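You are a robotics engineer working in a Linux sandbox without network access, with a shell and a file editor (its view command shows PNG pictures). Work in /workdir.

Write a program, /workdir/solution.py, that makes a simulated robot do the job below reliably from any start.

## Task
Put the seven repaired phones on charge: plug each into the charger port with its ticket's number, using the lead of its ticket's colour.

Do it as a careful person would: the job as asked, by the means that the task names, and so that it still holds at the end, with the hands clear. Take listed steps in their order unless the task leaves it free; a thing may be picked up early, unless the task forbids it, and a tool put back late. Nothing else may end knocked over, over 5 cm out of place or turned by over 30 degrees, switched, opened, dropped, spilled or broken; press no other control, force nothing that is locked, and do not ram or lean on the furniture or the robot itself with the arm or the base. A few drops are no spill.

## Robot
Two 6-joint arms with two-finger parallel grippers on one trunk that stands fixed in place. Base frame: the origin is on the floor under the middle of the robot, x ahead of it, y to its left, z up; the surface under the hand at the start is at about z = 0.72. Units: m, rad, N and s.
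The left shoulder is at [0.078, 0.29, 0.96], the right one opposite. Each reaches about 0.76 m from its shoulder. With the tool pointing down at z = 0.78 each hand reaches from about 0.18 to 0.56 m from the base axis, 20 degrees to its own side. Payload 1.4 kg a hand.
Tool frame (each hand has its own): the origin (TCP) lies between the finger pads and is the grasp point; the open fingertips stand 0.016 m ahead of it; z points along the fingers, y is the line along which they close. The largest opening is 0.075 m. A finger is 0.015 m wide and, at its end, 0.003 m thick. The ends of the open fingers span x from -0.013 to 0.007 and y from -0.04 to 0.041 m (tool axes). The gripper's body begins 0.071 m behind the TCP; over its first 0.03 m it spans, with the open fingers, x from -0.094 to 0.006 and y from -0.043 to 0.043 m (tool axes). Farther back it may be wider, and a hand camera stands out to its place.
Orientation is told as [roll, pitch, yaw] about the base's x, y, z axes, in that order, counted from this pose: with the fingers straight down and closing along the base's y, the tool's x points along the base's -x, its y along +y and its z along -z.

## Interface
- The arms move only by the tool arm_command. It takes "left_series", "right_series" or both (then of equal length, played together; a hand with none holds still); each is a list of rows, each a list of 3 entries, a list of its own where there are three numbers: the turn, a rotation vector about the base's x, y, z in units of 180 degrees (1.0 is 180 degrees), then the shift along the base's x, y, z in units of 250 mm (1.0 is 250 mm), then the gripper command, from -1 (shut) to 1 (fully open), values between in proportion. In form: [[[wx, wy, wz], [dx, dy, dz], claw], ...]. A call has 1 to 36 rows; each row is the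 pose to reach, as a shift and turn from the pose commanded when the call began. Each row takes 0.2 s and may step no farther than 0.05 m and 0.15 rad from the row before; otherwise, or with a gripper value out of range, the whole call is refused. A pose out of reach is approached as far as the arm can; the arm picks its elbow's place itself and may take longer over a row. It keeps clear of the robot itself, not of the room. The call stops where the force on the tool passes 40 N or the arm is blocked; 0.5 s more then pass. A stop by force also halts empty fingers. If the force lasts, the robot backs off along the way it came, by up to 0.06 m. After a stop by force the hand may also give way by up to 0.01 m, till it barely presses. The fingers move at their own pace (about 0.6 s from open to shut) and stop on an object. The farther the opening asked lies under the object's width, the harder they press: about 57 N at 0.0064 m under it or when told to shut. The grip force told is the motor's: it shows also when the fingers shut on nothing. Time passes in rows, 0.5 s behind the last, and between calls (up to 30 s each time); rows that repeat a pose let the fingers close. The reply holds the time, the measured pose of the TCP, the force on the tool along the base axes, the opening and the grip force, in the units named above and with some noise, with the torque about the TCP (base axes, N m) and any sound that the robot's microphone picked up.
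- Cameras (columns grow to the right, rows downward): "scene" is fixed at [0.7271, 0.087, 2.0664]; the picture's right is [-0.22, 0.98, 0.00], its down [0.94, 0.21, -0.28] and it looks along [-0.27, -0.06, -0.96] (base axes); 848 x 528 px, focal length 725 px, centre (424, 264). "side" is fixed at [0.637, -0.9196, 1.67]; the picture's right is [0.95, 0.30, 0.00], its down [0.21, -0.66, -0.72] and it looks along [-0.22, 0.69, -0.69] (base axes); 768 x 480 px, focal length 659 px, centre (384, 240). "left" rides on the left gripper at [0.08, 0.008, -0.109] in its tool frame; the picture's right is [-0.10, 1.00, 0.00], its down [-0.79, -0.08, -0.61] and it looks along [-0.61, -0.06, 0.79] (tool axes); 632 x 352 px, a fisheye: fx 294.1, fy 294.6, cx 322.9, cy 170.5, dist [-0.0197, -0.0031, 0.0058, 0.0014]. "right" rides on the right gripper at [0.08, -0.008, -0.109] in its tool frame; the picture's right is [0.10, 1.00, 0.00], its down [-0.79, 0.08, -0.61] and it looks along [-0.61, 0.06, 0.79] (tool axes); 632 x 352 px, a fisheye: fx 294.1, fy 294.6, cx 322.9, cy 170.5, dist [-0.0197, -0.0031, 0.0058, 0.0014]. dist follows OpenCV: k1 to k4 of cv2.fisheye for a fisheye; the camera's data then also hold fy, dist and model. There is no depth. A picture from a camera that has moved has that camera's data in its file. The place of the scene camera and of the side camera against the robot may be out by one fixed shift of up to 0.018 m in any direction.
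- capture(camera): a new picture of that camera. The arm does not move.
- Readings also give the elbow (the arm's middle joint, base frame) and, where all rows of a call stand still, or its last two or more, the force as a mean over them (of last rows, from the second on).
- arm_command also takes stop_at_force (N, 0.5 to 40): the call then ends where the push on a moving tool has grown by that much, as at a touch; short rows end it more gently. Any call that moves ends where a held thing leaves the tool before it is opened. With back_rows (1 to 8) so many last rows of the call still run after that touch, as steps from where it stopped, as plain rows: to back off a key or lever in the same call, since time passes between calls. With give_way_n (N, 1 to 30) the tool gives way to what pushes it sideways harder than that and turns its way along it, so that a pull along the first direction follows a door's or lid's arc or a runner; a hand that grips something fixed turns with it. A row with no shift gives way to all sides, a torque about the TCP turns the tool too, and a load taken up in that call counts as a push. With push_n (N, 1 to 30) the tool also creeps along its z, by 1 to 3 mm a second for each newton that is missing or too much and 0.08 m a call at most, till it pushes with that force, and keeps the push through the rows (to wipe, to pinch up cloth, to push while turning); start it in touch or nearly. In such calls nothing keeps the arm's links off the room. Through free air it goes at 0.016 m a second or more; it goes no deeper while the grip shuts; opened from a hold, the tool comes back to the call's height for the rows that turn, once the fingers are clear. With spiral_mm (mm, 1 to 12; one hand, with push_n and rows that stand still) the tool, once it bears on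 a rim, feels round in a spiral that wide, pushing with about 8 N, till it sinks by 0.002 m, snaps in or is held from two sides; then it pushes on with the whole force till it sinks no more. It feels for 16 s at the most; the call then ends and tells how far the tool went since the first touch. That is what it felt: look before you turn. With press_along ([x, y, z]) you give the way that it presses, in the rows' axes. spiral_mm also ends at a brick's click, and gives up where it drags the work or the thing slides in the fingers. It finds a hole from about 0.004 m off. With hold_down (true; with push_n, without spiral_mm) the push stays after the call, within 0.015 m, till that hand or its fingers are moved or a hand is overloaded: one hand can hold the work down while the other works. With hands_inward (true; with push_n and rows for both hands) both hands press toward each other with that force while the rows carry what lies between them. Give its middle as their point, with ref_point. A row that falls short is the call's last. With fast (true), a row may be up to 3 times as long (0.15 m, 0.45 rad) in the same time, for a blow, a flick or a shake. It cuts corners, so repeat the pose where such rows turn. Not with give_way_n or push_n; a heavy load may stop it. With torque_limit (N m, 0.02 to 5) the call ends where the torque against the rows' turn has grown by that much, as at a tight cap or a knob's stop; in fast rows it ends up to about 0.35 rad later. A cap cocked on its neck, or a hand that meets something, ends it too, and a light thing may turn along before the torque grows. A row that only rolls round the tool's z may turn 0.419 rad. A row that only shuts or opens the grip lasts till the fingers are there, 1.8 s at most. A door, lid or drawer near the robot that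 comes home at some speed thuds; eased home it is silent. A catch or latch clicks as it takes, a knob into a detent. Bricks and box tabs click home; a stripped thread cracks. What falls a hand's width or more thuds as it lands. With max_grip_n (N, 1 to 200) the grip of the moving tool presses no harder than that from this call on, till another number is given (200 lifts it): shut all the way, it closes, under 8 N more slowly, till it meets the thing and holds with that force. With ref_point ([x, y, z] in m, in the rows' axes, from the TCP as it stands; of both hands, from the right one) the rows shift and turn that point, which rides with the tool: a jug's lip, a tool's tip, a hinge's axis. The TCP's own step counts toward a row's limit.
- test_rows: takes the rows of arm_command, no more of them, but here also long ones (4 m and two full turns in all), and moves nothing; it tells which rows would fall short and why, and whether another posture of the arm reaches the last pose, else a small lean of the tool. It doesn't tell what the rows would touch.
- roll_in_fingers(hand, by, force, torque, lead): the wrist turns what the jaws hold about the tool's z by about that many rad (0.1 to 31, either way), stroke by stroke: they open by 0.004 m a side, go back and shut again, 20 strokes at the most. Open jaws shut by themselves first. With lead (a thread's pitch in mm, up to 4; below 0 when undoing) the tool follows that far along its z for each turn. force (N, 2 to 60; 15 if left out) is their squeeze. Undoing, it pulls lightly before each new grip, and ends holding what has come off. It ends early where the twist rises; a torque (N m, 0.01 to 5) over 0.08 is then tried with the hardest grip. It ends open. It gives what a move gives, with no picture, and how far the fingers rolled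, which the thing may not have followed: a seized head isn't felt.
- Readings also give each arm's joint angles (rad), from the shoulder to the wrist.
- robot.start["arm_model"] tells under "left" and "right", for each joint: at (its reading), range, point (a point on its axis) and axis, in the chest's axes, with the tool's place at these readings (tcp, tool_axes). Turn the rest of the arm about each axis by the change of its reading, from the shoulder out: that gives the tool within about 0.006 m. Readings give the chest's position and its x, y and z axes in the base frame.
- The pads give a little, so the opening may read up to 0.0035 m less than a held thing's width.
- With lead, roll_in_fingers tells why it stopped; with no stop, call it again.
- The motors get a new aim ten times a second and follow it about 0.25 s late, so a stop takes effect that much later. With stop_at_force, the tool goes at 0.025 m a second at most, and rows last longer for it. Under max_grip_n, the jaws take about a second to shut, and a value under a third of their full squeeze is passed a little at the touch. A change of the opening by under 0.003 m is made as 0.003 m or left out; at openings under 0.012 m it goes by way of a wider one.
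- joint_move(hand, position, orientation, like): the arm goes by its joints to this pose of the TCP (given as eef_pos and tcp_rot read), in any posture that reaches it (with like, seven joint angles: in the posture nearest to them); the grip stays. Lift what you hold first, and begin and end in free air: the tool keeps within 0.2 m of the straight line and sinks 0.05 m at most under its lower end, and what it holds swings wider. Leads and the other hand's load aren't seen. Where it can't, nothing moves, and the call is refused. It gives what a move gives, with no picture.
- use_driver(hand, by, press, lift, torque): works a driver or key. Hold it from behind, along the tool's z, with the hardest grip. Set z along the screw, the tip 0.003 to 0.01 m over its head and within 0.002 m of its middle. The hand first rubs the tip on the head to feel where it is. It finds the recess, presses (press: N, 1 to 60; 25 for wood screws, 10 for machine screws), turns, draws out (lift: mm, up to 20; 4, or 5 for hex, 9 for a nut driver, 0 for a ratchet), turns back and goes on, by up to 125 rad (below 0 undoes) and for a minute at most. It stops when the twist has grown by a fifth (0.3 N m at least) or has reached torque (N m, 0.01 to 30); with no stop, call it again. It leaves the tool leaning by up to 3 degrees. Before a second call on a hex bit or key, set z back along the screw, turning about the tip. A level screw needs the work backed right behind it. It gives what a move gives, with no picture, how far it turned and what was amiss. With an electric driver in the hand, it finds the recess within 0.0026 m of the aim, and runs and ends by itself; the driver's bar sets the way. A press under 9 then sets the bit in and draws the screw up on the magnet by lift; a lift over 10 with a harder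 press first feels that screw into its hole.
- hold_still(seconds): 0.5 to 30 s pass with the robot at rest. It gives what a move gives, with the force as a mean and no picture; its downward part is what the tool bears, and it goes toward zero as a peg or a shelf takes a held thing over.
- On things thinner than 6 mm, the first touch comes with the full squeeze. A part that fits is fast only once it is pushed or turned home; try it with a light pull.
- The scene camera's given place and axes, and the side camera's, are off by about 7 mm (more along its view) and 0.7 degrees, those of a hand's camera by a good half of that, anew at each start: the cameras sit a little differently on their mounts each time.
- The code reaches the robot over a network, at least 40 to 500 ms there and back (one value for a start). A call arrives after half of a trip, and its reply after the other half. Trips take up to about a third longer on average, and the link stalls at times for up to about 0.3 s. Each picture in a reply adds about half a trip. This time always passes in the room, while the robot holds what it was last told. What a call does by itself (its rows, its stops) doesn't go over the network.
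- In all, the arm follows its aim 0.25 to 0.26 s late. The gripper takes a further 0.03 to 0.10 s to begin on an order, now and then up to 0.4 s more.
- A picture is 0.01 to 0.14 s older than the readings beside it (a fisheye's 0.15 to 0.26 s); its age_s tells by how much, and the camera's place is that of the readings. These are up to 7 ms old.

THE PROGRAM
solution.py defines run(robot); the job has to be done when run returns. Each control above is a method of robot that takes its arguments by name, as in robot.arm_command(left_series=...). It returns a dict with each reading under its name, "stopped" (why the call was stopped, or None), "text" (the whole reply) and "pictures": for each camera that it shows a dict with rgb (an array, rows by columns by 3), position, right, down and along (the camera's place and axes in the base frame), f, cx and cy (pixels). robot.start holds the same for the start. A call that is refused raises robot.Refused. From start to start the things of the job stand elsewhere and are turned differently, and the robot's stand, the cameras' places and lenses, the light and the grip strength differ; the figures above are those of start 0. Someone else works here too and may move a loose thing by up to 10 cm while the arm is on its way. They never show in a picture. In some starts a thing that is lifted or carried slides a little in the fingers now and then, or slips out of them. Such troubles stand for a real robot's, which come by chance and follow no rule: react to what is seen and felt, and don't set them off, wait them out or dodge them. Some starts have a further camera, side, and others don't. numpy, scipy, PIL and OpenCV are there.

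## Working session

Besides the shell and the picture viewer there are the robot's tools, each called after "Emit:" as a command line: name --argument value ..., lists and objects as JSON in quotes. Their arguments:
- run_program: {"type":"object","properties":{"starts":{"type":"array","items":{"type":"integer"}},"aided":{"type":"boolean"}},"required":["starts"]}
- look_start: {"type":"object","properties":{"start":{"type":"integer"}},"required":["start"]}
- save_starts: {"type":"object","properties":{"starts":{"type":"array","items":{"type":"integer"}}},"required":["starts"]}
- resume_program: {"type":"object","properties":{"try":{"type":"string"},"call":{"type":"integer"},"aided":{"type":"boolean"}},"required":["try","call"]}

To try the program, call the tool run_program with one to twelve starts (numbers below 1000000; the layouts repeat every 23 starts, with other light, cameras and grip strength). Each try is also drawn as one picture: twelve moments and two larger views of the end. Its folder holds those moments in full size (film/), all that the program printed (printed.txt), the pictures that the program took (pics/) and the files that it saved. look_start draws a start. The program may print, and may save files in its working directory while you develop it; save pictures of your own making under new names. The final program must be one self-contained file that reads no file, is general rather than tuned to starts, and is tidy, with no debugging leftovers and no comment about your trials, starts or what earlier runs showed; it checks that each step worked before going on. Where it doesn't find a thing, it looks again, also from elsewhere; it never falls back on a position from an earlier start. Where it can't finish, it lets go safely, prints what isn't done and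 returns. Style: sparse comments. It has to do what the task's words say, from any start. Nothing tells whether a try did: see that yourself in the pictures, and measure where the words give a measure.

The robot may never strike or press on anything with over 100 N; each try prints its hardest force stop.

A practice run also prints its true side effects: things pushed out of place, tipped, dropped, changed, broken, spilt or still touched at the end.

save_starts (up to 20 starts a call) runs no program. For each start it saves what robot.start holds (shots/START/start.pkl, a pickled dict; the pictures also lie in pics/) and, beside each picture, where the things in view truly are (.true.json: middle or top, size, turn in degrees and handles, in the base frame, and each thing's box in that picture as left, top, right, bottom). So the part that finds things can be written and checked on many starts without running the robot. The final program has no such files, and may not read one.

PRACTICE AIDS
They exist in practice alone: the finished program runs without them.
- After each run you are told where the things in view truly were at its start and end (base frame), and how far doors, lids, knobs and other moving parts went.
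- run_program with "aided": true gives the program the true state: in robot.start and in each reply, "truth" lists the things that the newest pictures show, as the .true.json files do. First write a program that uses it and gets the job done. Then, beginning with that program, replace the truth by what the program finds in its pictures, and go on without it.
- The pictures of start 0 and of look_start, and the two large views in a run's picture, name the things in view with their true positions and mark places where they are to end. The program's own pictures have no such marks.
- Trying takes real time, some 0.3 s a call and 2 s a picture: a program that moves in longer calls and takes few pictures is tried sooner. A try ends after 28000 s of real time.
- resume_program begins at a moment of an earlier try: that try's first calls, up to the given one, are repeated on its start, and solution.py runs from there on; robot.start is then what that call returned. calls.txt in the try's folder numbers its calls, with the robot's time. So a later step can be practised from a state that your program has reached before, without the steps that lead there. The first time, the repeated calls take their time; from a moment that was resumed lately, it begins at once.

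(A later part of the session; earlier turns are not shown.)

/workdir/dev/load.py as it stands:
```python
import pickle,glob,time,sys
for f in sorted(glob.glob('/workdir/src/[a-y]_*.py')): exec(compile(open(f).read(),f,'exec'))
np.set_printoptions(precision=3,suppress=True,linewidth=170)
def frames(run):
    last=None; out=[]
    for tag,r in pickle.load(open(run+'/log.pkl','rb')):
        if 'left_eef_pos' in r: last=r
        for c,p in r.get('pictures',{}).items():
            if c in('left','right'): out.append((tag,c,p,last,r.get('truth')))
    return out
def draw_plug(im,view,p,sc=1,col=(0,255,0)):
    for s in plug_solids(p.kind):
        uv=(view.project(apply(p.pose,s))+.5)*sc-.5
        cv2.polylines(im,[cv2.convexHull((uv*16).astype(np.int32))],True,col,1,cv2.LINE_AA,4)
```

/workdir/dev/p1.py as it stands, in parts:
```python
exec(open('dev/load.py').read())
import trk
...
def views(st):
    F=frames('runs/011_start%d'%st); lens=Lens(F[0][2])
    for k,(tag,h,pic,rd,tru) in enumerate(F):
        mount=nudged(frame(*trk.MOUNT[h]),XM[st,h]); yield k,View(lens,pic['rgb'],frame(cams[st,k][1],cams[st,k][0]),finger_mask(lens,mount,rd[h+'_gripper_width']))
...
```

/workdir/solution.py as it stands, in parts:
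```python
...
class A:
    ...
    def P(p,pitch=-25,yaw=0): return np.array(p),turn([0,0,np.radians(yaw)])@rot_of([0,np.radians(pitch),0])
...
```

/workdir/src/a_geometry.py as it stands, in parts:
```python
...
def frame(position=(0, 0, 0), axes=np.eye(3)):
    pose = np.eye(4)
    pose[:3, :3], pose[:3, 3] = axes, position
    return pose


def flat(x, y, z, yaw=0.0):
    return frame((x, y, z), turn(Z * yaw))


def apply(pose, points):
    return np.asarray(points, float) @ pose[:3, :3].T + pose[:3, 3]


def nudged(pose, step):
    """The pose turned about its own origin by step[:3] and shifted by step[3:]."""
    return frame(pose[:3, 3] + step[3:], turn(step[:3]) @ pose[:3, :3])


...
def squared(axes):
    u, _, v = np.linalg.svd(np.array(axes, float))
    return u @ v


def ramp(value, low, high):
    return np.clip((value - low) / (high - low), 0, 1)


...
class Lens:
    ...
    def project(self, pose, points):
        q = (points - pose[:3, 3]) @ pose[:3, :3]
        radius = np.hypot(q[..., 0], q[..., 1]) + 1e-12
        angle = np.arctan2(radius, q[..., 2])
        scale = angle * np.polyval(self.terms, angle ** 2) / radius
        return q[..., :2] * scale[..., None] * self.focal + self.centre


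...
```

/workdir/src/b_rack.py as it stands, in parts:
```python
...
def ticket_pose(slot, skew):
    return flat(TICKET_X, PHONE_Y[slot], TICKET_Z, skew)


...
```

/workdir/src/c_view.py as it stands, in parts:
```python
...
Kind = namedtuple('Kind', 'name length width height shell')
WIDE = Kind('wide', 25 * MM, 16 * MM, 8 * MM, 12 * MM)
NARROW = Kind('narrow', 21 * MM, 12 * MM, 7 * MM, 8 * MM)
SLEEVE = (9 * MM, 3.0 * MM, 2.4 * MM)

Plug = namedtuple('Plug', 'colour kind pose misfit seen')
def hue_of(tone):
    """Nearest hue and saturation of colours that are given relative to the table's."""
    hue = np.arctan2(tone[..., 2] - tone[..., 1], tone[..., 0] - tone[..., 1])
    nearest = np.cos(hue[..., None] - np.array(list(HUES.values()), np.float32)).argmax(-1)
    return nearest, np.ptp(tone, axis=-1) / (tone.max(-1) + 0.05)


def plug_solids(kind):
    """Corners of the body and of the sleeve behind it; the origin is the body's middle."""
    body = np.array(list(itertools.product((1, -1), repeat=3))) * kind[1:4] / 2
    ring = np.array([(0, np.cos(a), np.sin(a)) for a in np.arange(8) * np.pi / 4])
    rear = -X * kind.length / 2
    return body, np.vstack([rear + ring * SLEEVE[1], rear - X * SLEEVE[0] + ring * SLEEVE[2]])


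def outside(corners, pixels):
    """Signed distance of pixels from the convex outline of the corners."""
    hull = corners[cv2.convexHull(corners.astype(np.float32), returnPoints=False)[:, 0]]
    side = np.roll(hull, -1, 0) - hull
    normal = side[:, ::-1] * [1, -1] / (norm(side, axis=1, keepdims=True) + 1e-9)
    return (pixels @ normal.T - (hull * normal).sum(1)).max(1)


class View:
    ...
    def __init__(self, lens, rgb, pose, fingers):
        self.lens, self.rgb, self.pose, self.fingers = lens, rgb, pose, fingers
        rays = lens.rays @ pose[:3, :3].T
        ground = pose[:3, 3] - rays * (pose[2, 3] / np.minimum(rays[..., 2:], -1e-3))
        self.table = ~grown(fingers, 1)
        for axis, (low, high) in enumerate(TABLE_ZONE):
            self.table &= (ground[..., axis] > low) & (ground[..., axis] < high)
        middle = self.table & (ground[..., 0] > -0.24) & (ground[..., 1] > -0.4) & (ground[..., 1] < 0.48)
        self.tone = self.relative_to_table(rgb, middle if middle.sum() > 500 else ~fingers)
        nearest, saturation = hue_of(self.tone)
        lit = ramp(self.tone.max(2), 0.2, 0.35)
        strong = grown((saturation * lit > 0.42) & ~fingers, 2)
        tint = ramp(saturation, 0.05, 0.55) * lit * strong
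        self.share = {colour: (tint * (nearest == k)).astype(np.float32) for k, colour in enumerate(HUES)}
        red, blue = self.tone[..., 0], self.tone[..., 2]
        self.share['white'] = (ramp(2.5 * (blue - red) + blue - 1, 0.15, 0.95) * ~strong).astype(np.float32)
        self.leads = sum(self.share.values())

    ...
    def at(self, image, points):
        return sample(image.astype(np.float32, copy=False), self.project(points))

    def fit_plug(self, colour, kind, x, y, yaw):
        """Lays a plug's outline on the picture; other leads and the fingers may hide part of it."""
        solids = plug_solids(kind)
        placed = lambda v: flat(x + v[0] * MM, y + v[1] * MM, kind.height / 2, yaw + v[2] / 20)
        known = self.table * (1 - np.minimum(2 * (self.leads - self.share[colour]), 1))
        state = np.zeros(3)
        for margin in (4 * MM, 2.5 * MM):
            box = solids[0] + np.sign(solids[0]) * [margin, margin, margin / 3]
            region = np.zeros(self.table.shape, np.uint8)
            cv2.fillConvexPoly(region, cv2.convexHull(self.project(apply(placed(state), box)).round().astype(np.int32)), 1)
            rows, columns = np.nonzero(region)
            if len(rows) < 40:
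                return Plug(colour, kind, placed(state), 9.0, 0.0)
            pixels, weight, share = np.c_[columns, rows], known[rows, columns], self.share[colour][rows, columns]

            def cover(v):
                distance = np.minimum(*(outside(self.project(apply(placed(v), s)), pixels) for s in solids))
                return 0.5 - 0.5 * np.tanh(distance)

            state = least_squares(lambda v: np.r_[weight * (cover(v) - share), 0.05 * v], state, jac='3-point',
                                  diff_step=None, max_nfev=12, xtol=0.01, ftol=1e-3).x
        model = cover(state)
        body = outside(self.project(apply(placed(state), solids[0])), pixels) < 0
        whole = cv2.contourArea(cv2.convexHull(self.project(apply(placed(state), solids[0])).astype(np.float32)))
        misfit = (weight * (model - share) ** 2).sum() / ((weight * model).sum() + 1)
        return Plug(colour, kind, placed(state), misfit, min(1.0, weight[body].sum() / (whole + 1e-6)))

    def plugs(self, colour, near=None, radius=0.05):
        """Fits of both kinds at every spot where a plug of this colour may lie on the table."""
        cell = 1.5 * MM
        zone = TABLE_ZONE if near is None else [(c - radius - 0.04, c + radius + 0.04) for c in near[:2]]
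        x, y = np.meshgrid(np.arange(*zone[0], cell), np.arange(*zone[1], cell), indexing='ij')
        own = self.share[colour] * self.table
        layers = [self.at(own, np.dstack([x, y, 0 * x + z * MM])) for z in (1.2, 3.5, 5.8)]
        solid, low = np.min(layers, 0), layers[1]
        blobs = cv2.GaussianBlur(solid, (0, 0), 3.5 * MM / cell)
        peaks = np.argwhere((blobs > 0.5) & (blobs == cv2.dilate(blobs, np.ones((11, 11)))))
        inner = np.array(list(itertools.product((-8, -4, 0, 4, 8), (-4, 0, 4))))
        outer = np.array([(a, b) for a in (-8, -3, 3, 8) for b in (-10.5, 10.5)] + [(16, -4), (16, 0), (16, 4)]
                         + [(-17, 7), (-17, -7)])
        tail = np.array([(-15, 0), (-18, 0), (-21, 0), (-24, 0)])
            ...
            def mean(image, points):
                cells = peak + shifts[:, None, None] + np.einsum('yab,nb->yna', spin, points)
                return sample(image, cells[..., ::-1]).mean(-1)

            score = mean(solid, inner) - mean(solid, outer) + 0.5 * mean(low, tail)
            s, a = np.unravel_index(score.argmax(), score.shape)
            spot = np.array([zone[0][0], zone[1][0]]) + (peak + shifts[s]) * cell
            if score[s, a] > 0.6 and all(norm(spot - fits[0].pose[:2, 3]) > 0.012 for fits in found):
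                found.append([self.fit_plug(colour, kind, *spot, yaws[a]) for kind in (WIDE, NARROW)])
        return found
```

View /workdir/v/a.png

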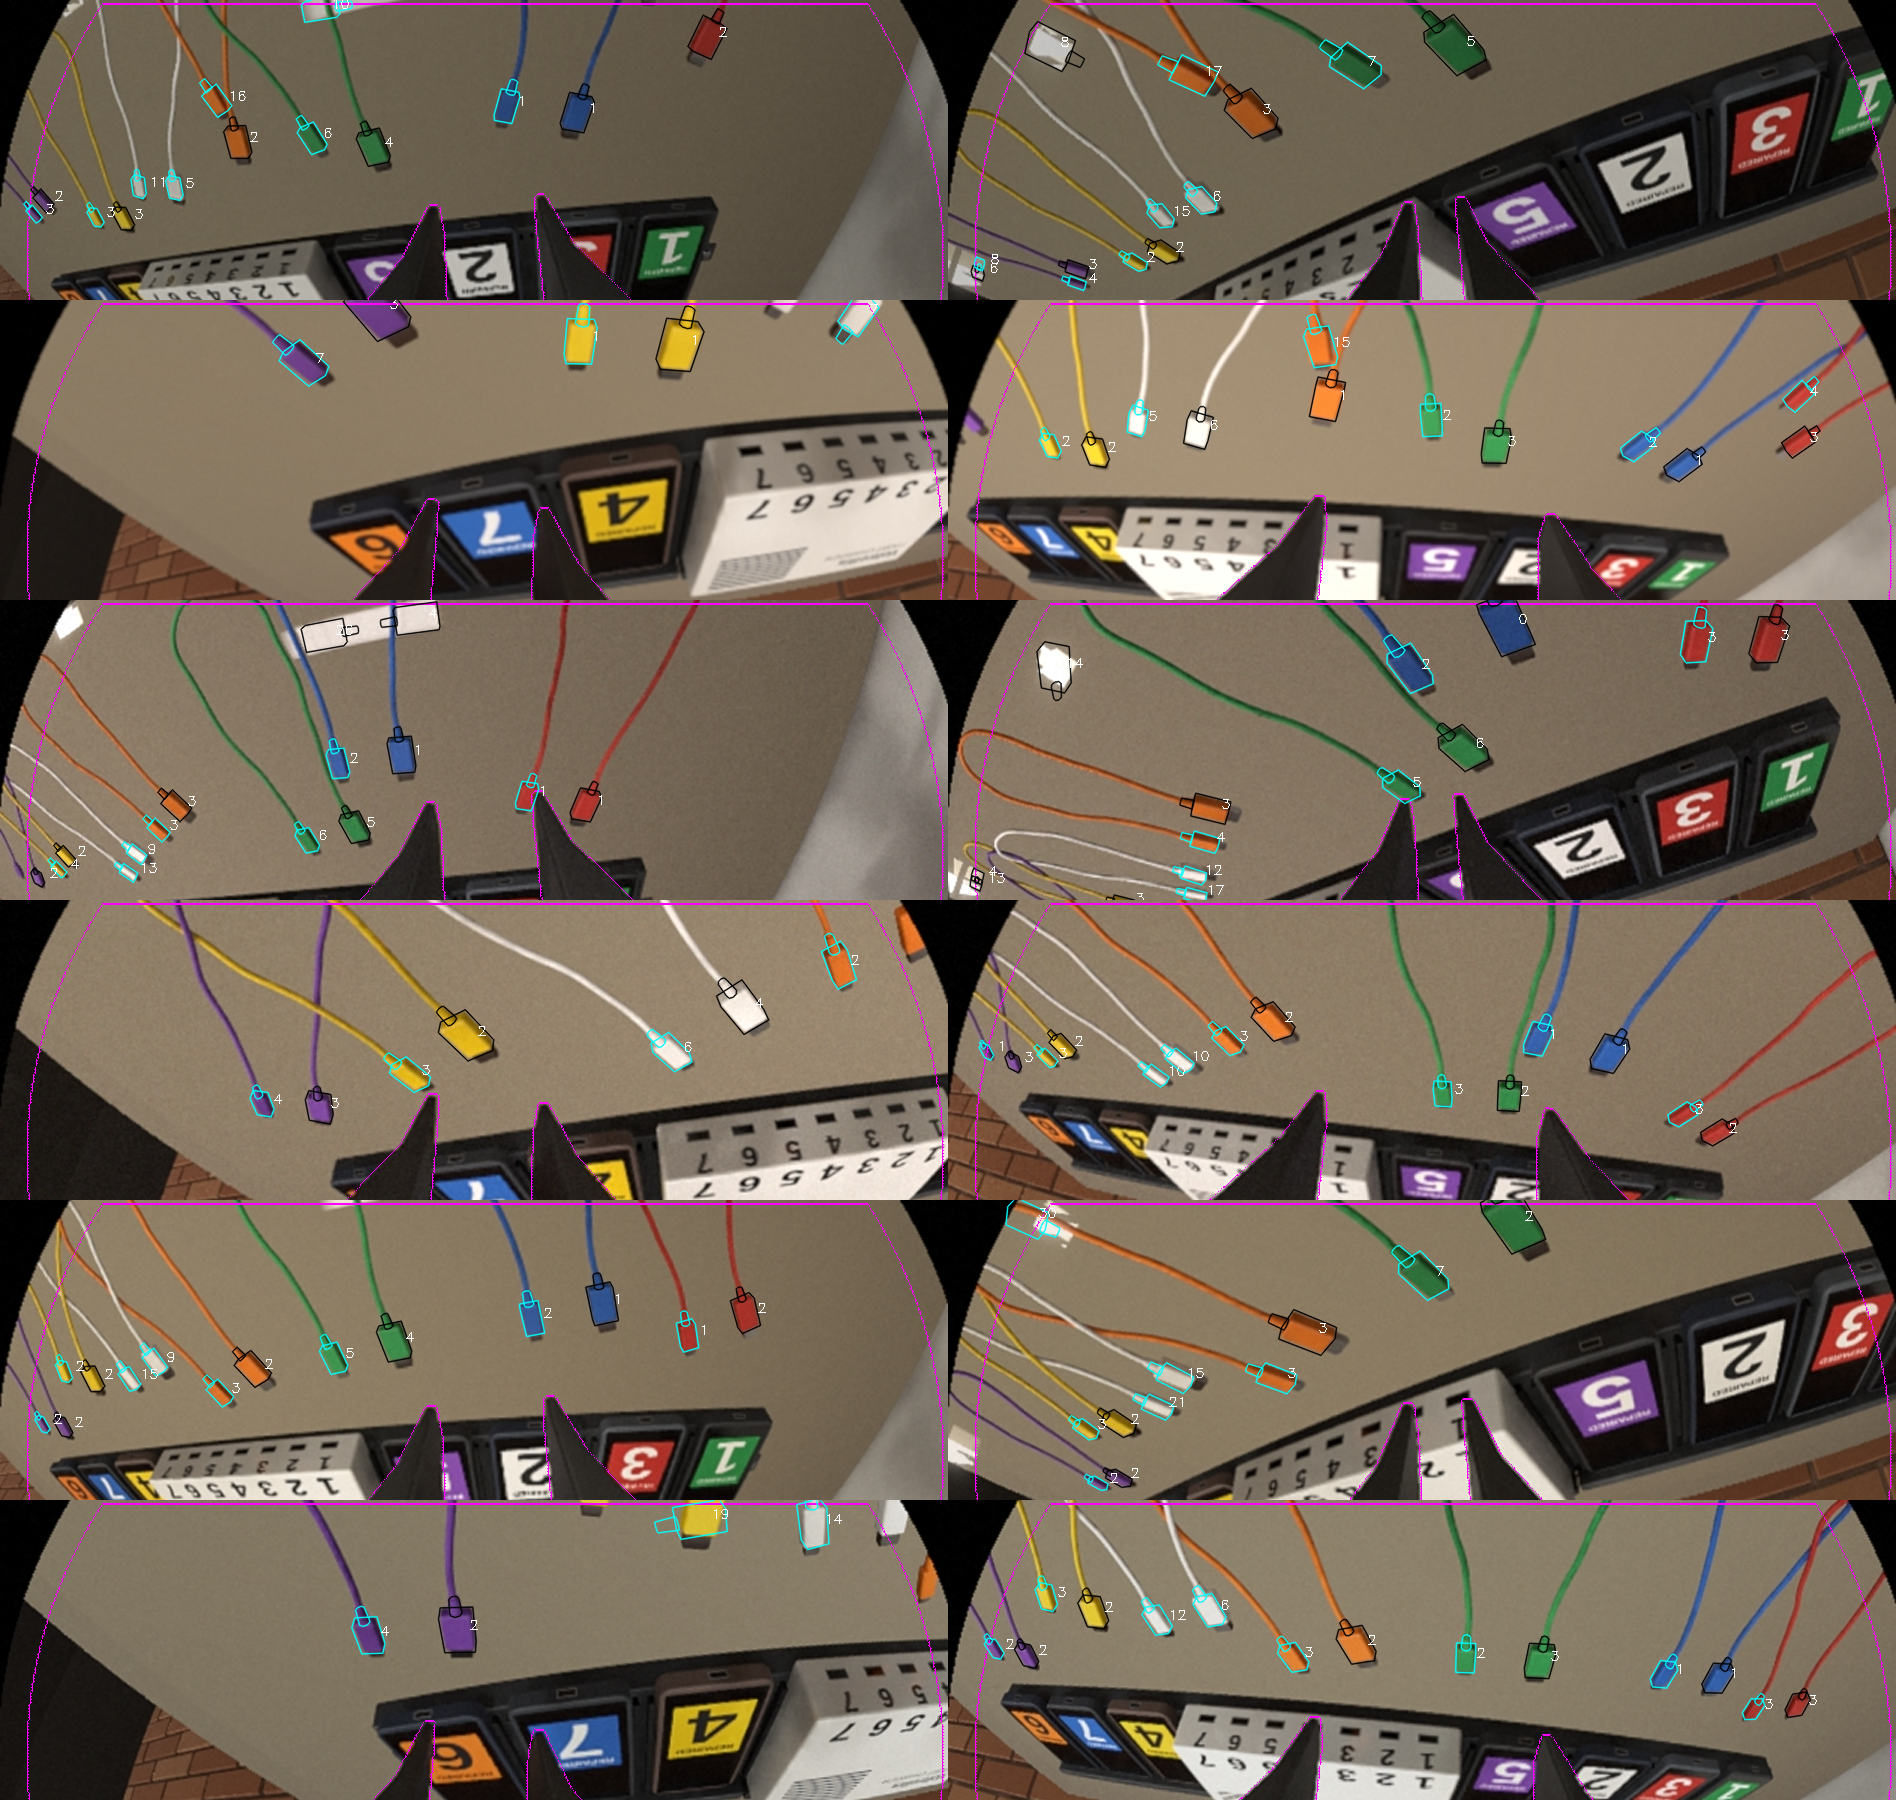

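```bash
cd /workdir; cat > dev/p2.py <<'E'
exec(open('dev/p1.py').read().split("if __name__")[0])
O=pickle.load(open('dev/p1.pkl','rb')); rows=[]
sel=[o for o in O if o[2][0][0]=='white' and o[3]<.26 and o[2][0][4]>.9 and o[2][0][2][0,3]>-.2]
print(len(sel)); sel=sel[::max(1,len(sel)//12)][:12]; T=[]
for st,k,fits,d in sel:
    v=dict(views(st))[k]; u=v.project(fits[0][2][:3,3]).astype(int)
    cr=lambda a: cv2.resize(cv2.getRectSubPix(a.astype(np.float32),(56,56),tuple(map(float,u))),None,fx=2.7,fy=2.7,interpolation=cv2.INTER_NEAREST)
    r,g,b=v.tone.transpose(2,0,1); g3=lambda a: np.dstack([cr(a)]*3)
    T.append(np.vstack([cr(v.rgb[:,:,::-1]),g3(v.share['white']*255),g3((b-r)/(b+.05)*800+50),g3(b*128)]))
cv2.imwrite('v/a.png',np.hstack(T).clip(0,255))
E
python3 dev/p2.py
```

```text
41[ WARN:0@15.088] global loadsave.cpp:1063 imwrite_ Unsupported depth image for selected encoder is fallbacked to CV_8U.
```

View /workdir/v/a.png

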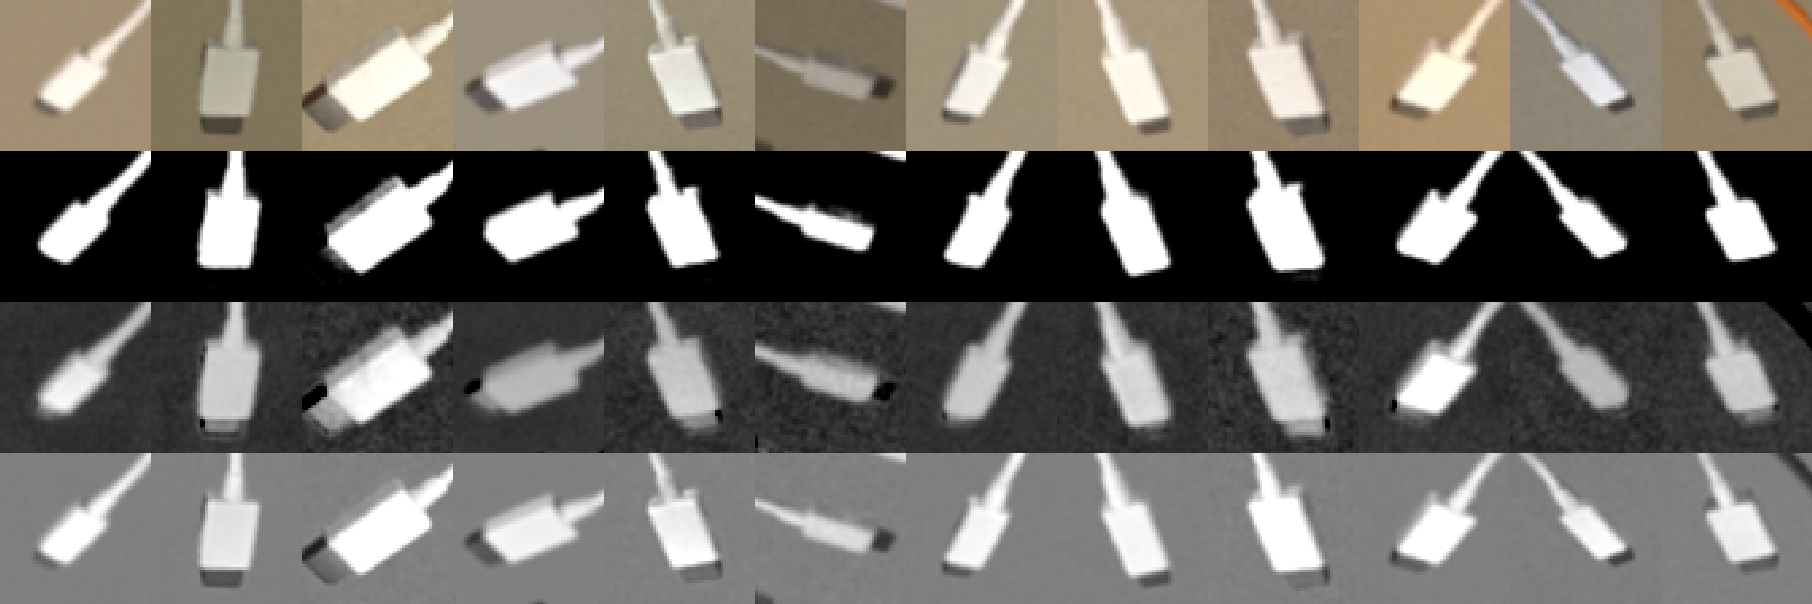

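```bash
cd /workdir; python3 - <<'E'
s=open('src/c_view.py').read()
a=s.index("def plug_solids"); b=s.index("def outside")
s=s[:a]+'''def plug_solids(kind):
    """Corners of a plug's body, top face, sleeve and metal shell; the origin is the body's middle."""
    box = np.array(list(itertools.product((1, -1), repeat=3))) / 2
    ring = np.array([(0, np.cos(a), np.sin(a)) for a in np.arange(8) * np.pi / 4])
    body, end = box * kind[1:4], X * kind.length / 2
    sleeve = np.vstack([ring * SLEEVE[1] - end, ring * SLEEVE[2] - end - X * SLEEVE[0]])
    shell = box * [kind.shell, 0.72 * kind.width, 0.5 * kind.height] + end + X * kind.shell / 2
    return body, body[::2], sleeve, shell


'''+s[b:]
s=s.replace("tint = ramp(saturation, 0.05, 0.55) * lit * strong","tint = ramp(saturation, 0.04, 0.65) * lit * strong")
s=s.replace("""        self.share['white'] = (ramp(2.5 * (blue - red) + blue - 1, 0.15, 0.95) * ~strong).astype(np.float32)
""","""        pale = ramp((blue - red) / (blue + 0.05), 0.03, 0.15) * ramp(blue, 0.4, 0.8)
        self.share['white'] = ((pale + ramp(blue, 1.15, 1.75)) / 2 * ~strong).astype(np.float32)
""")
a=s.index("    def fit_plug"); b=s.index("    def plugs")
s=s[:a]+'''    def fit_plug(self, colour, kind, guess, moves=((X * MM, Y * MM), (Z / 20,)), where=None):
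        """Lays a plug's outline on the picture; other leads and the fingers may hide part of it."""
        solids, levels = plug_solids(kind), (0.55, 1, 0.9, 0.25) if colour == 'white' else (1, 0, 1, 0)
        steps = np.array([np.r_[0, 0, 0, d] for d in moves[0]] + [np.r_[w, 0, 0, 0] for w in moves[1]])
        known = (self.table if where is None else where) * (1 - ramp(self.leads - self.share[colour], 0.2, 0.6))
        state = np.zeros(len(steps))
        outline = lambda v, solid: self.project(apply(nudged(guess, v @ steps), solid))
        for margin in (4 * MM, 2.5 * MM):
            box = outline(state, solids[0] + np.sign(solids[0]) * [margin, margin, margin / 3])
            region = cv2.fillConvexPoly(np.zeros(known.shape, np.uint8), cv2.convexHull(box.round().astype(np.int32)), 1)
            rows, columns = np.nonzero(region * known)
            if len(rows) < 40:
                return Plug(colour, kind, guess, 9.0, 0.0)
            pixels, weight, share = np.c_[columns, rows], known[rows, columns], self.share[colour][rows, columns]

            def cover(v):
                model = np.max([level * (0.5 - 0.5 * np.tanh(outside(outline(v, solid), pixels)))
                                for solid, level in zip(solids, levels) if level], 0)
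                return model * np.clip((weight * model) @ share / ((weight * model) @ model + 1e-6), 0.7, 1.05)

            state = least_squares(lambda v: np.r_[weight * (cover(v) - share), 0.05 * v], state,
                                  max_nfev=12, xtol=0.01, ftol=1e-3).x
        model, body = cover(state), outline(state, solids[0])
        misfit = weight @ (model - share) ** 2 / (weight @ model ** 2 + 1)
        seen = weight[outside(body, pixels) < 0].sum() / cv2.contourArea(cv2.convexHull(body.astype(np.float32)))
        return Plug(colour, kind, nudged(guess, state @ steps), misfit, min(seen, 1.0))

'''+s[b:]
s=s.replace("own = self.share[colour] * self.table","own = ramp(self.share[colour], 0.1, 0.6) * self.table")
s=s.replace("self.fit_plug(colour, kind, *spot, yaws[a])","self.fit_plug(colour, kind, flat(*spot, kind.height / 2, yaws[a]))")
s=s.replace("found.append([self.fit_plug(colour, kind, flat(*spot, kind.height / 2, yaws[a])) for kind in (WIDE, NARROW)])","found.append([self.fit_plug(colour, kind, flat(*spot, kind.height / 2, yaws[a]))\n                              for kind in (WIDE, NARROW)])")
open('src/c_view.py','w').write(s)
s=open('dev/load.py').read().replace("for s in plug_solids(p.kind):","for s in [plug_solids(p.kind)[k] for k in (0,2,3)]:"); open('dev/load.py','w').write(s)
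E
cat > dev/p3.py <<'E'
exec(open('dev/p1.py').read().split("if __name__")[0])
O=pickle.load(open('dev/p1.pkl','rb')); S={'wide':[],'narrow':[]}
for st in range(12):
  V=dict(views(st))
  for s,k,fits,d in O:
    f=min(fits,key=lambda f:f[3])
    if s==st and d<.23 and f[0]!='white' and f[3]<.08 and f[4]>.97 and len(S[f[1]])<(st+1)*4:
        v=V[k]; v.tone=None; S[f[1]].append((v,f[0],f[2]))
for name,K in (('wide',WIDE),('narrow',NARROW)):
    def cost(p):
        global SLEEVE; SLEEVE=(9*MM,p[3]*MM,p[4]*MM); k=Kind(name,*(p[:3]*MM),K.shell)
        return np.mean([v.fit_plug(c,k,frame([P[0,3],P[1,3],k.height/2],P[:3,:3])).misfit for v,c,P in S[name]])
    p=np.r_[np.array(K[1:4])/MM,3,2.4]
    for it in range(3):
        for i in range(4):
            d=np.eye(5)[i]*.5; a,b,c=cost(p-d),cost(p),cost(p+d); p=p+d*np.clip((a-c)/(2*(a-2*b+c)),-2,2)
        print(name,len(S[name]),p,b)
E
time python3 dev/p3.py
```

```text
wide 31 [24.     15.      7.2439  4.      2.4   ] 0.013787552729788814
wide 31 [24.5127 14.8236  7.0585  4.0278  2.4   ] 0.010081657434803269
wide 31 [24.6715 14.89    6.8999  3.9983  2.4   ] 0.009848100651733319
narrow 27 [20.8568 11.      6.0163  4.      2.4   ] 0.02062730861259006
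narrow 27 [21.5022 11.0275  5.6958  3.9526  2.4   ] 0.015119954188180995
narrow 27 [21.609  11.1464  5.4851  3.9571  2.4   ] 0.014697953041644706
real	0m41.891s
user	0m41.150s
sys	0m0.811s
```

```bash
cd /workdir; cat > dev/p4.py <<'E'
exec(open('dev/p1.py').read().split("if __name__")[0])
O=pickle.load(open('dev/p1.pkl','rb')); T=[]
KK={'wide':Kind('wide',25*MM,15.5*MM,7.5*MM,12*MM),'narrow':Kind('narrow',22*MM,11.5*MM,6*MM,7*MM)}; SLEEVE=(9*MM,3.5*MM,2.5*MM)
sel=[o for o in O if o[3]<.2 and o[2][0][4]>.95 and min(f[3] for f in o[2])<.1]; sel=sel[::len(sel)//14][:14]
for st,k,fits,d in sel:
    v=dict(views(st))[k]; f=min(fits,key=lambda f:f[3]); K=KK[f[1]]; p=v.fit_plug(f[0],K,frame([*f[2][:2,3],K.height/2],f[2][:3,:3]))
    u=v.project(p.pose[:3,3]).astype(int)+35
    im=cv2.resize(v.rgb[:,:,::-1],None,fx=4,fy=4,interpolation=cv2.INTER_CUBIC); sh=cv2.resize(np.dstack([v.share[f[0]]*255]*3).astype(np.uint8),None,fx=4,fy=4); draw_plug(sh,v,p,4,(0,0,255)); 
    cr=lambda a: np.pad(a,((140,140),(140,140),(0,0)))[u[1]*4-130:u[1]*4+130,u[0]*4-130:u[0]*4+130]
    T.append(np.vstack([cr(im),cr(sh)]))
cv2.imwrite('v/a.png',np.vstack([np.hstack(T[:7]),np.hstack(T[7:])]))
E
python3 dev/p4.py; python3 - <<'E'
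import json
for t in json.load(open('/workdir/shots/0/pics/000_scene.true.json'))[:3] if isinstance(json.load(open('/workdir/shots/0/pics/000_scene.true.json')),list) else [json.load(open('/workdir/shots/0/pics/000_scene.true.json'))]: print(str(t)[:900])
E
```

```text
{'time_s': 0.0, 'things': [{'name': 'green lead', 'centre': [0.288, 0.076, 0.723], 'corners': [[0.401, 0.112, 0.724], [0.21, 0.093, 0.722], [0.208, 0.037, 0.722], [0.386, 0.067, 0.723]], 'top_z': 0.725, 'box': [447, 193, 487, 296]}, {'name': 'wide green plug', 'centre': [0.422, 0.114, 0.724], 'size': [0.016, 0.008, 0.044], 'yaw': -84.0, 'tilt': 90, 'foot_top_z': [0.72, 0.728], 'box': [469, 296, 479, 320]}, {'name': 'narrow green plug', 'centre': [0.404, 0.071, 0.723], 'size': [0.012, 0.007, 0.038], 'yaw': -79.0, 'tilt': 90, 'foot_top_z': [0.72, 0.727], 'box': [450, 284, 457, 304]}, {'name': 'red lead', 'centre': [0.22, 0.374, 0.722], 'corners': [[0.167, 0.434, 0.721], [0.135, 0.375, 0.72], [0.3, 0.311, 0.726], [0.338, 0.358, 0.724]], 'top_z': 0.726, 'box': [586, 199, 659, 293]}, {'name': 'wide red plug', 'centre': [0.358, 0.35, 0.724], 'size': [0.016, 0.008, 0.044], 'yaw': -112.0, 'tilt'Traceback (most recent call last):
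  File "/workdir/dev/p4.py", line 4, in <module>
    sel=[o for o in O if o[3]<.2 and o[2][0][4]>.95 and min(f[3] for f in o[2])<.1]; sel=sel[::len(sel)//14][:14]
                                                                                         ~~~^^^^^^^^^^^^^^^^
ValueError: slice step cannot be zero
```

View /workdir/v/a.png

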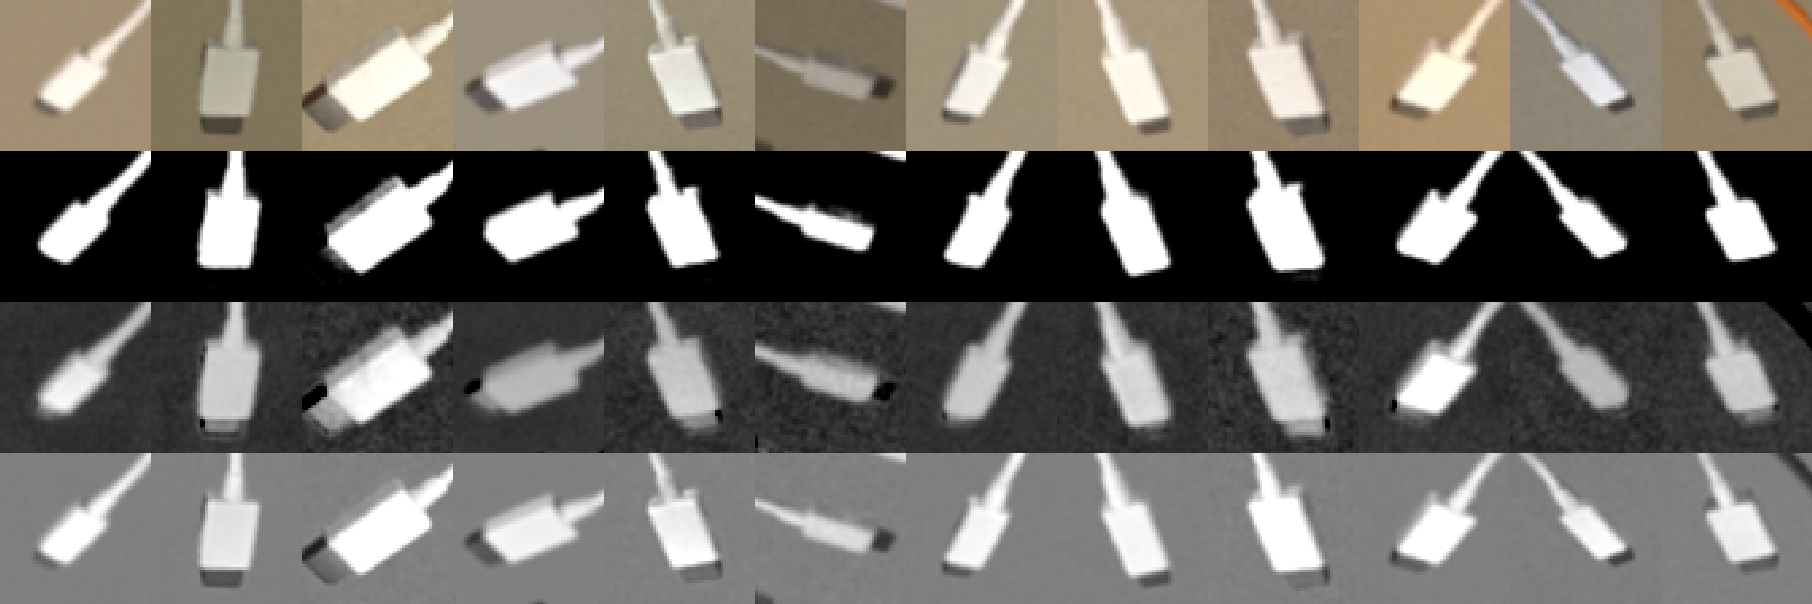

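```bash
cd /workdir; cat > dev/s1.py <<'E'
exec(open('dev/load.py').read())
def rd(r,h): return frame(r[h+'_eef_pos'],Rotation.from_euler('xyz',r[h+'_tcp_rot']).as_matrix()@np.diag([-1.,1,-1]))
def cp(p): return frame(p['position'],squared(np.array([p['right'],p['down'],p['along']]).T))
for st in (0,3,9,11):
    L=[r for t,r in pickle.load(open('runs/011_start%d/log.pkl'%st,'rb'))]; s=pickle.load(open('shots/%d/start.pkl'%st,'rb'))
    for h,i,j,k in (('left',0,1,2),('right',2,3,5)):
        M=inv(rd(s,h))@cp(s['pictures'][h]); c=cp(L[j]['pictures'][h])@inv(M); n=[r for r in L[j:] if 'clock' in r][0]
        print(st,h,M[:3,3]*1e3,'before',gap(c,rd(L[i],h))*1e3,'after',gap(c,rd(n,h))*1e3 if h=='left' else '',L[j]['pictures'][h].get('age_s'),gap(rd(L[i],h),frame(*L[i]['cmd'][1:]))*1e3)
E
python3 dev/s1.py | cut -c1-250
```

```text
0 left [  80.369    7.957 -109.488] before [0.611 1.848 3.03  0.03  0.458 0.015] after [0.61  0.849 1.03  0.13  0.058 0.315] 0.169 [-4.532  5.337 -4.101 -1.3   -2.5   -1.5  ]
0 right [  80.998   -7.138 -109.091] before [ 1.504 -0.461 -0.211 -0.172  0.011  0.23 ] after  0.178 [ 0.     3.332  0.    -1.5    2.6    0.1  ]
3 left [  80.168    7.267 -109.381] before [ 0.325  0.716 -0.255  0.178  0.206  0.341] after [ 0.325  0.716 -0.255  0.278  0.106  0.441] 0.185 [-1.815  5.332 -0.84  -1.5   -3.7    3.7  ]
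3 right [  80.29    -9.076 -109.304] before [-0.86  -0.88  -1.012 -0.005 -0.063 -0.297] after  0.182 [3.628 3.332 1.684 0.4   3.1   1.9  ]
9 left [  79.748    7.802 -109.565] before [ 0.283  1.296 -0.049 -0.139  0.135 -0.086] after [ 0.283  1.296 -0.049 -0.039  0.035 -0.086] 0.243 [-6.377  8.316  2.068 -1.1   -2.     0.   ]
9 right [  78.998   -8.273 -109.325] before [ 0.986 -0.688 -2.335  0.069 -0.919 -0.985] after  0.237 [-1.823  7.33   1.161  0.8    2.    -0.6  ]
11 left [  79.437    8.325 -109.552] before [-0.272 -0.657 -0.523 -0.153 -0.277 -0.305] after [-0.272 -0.657 -0.523 -0.153 -0.377 -0.205] 0.191 [-1.804  8.335 -3.838  0.8   -3.6   -1.1  ]
11 right [  79.      -6.693 -109.239] before [ 2.117 -2.839  2.344  0.41   0.637 -0.609] after  0.228 [-1.807  5.335 -3.84  -1.2   -2.6    0.8  ]
```

```bash
cd /workdir; python3 - <<'E'
s=open('src/c_view.py').read()
s=s.replace("WIDE = Kind('wide', 25 * MM, 16 * MM, 8 * MM, 12 * MM)","WIDE = Kind('wide', 25 * MM, 15.5 * MM, 7.6 * MM, 12 * MM)")
s=s.replace("NARROW = Kind('narrow', 21 * MM, 12 * MM, 7 * MM, 8 * MM)","NARROW = Kind('narrow', 22 * MM, 11.5 * MM, 6.4 * MM, 7.5 * MM)")
s=s.replace("SLEEVE = (9 * MM, 3.0 * MM, 2.4 * MM)","SLEEVE = (9 * MM, 3.6 * MM, 2.6 * MM)")
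open('src/c_view.py','w').write(s)
E
cat > dev/d1.py <<'E'
exec(open('dev/p1.py').read().split("if __name__")[0])
# average digit images, 4 mm cells
acc={}
for st in range(12):
    V=dict(views(st))
    for slot in range(7):
        v=V[0 if slot<4 else 1]
        x,y=np.meshgrid(np.arange(14,-31,-1.)*MM,np.arange(18,-19,-1.)*MM,indexing='ij'); P=apply(ticket_pose(slot,0),np.dstack([x,y,0*x]))
        if v.at(v.fingers,P).max()>0: continue
        t=v.at(v.tone,P); rim=np.median(np.concatenate([t[:,0],t[:,-1]]),0); d=norm(t-rim,axis=2); acc.setdefault(slot,[]).append(d/np.percentile(d,90))
        if st in(0,5): print(slot,rim,hue_of(rim))
D={n:np.mean(acc[s],0) for s,n in enumerate((1,3,2,5,4,7,6))}
cv2.imwrite('v/a.png',cv2.resize((np.hstack([D[n] for n in range(1,8)]).clip(0,1)*255).astype(np.uint8),None,fx=4,fy=4))
for r in range(1,43,3): print('  '.join(''.join('#' if D[n][r:r+3,c:c+3].mean()>.5 else '.' for c in range(2,35,3)) for n in range(1,8)))
E
python3 dev/d1.py
```

```text
0 [0.3427 1.0251 0.6402] (np.int64(0), np.float32(0.63468736))
1 [1.3604 0.4299 0.4464] (np.int64(3), np.float32(0.6597288))
2 [1.6314 1.7669 2.1067] (np.int64(5), np.float32(0.22038908))
3 [0.8535 0.5491 1.4567] (np.int64(4), np.float32(0.60236704))
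4 [1.5451 1.5685 0.5739] (np.int64(1), np.float32(0.6145257))
5 [0.3999 0.8301 1.7491] (np.int64(5), np.float32(0.7499106))
6 [1.5419 0.9863 0.4389] (np.int64(2), np.float32(0.6929058))
0 [0.3231 0.9969 0.6229] (np.int64(0), np.float32(0.6435777))
1 [1.2126 0.3847 0.3904] (np.int64(3), np.float32(0.65567124))
2 [1.6691 1.8286 2.1186] (np.int64(5), np.float32(0.20725356))
3 [0.9067 0.5948 1.5978] (np.int64(4), np.float32(0.6087106))
4 [1.4576 1.3302 0.2486] (np.int64(1), np.float32(0.8019189))
5 [0.3822 0.8102 1.7037] (np.int64(5), np.float32(0.7535452))
6 [1.4882 0.9831 0.4026] (np.int64(2), np.float32(0.70576024))
....###....  ...####....  ...#####...  ......###..  ..#######..  ....###....  .#########.
..#####....  ..#######..  ..#######..  .....####..  .########..  ...######..  .#########.
.######....  .###..###..  .###..###..  ....#####..  .###.......  ..###.###..  ......####.
..#.###....  .###...###.  ..#....###.  ....#####..  .###.......  .###.......  ......###..
....###....  .......##..  .......##..  ...##.###..  .###.###...  .###.......  ......###..
....###....  ......###..  ....#####..  ..###.###..  .########..  .#######...  .....###...
....###....  .....###...  ....####...  ..##..###..  .#########.  .########..  .....###...
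....###....  ....####...  ....#####..  .##...###..  ..#....###.  .###...###.  ....###....
....###....  ...###.....  .......###.  .##...###..  .......###.  .###...###.  ....###....
....###....  ..###......  .##....###.  ###########  .......###.  .###...###.  ...###.....
....###....  ..###......  .###..####.  ......####.  .###...###.  .###...##..  ...###.....
.#########.  .#########.  .########..  ......###..  ..#######..  ..#######..  ...###.....
.#########.  .#########.  ..######...  .......##..  ..######...  ...#####...  ...###.....
...........  ...........  ...........  ...........  ...........  ...........  ...........
```

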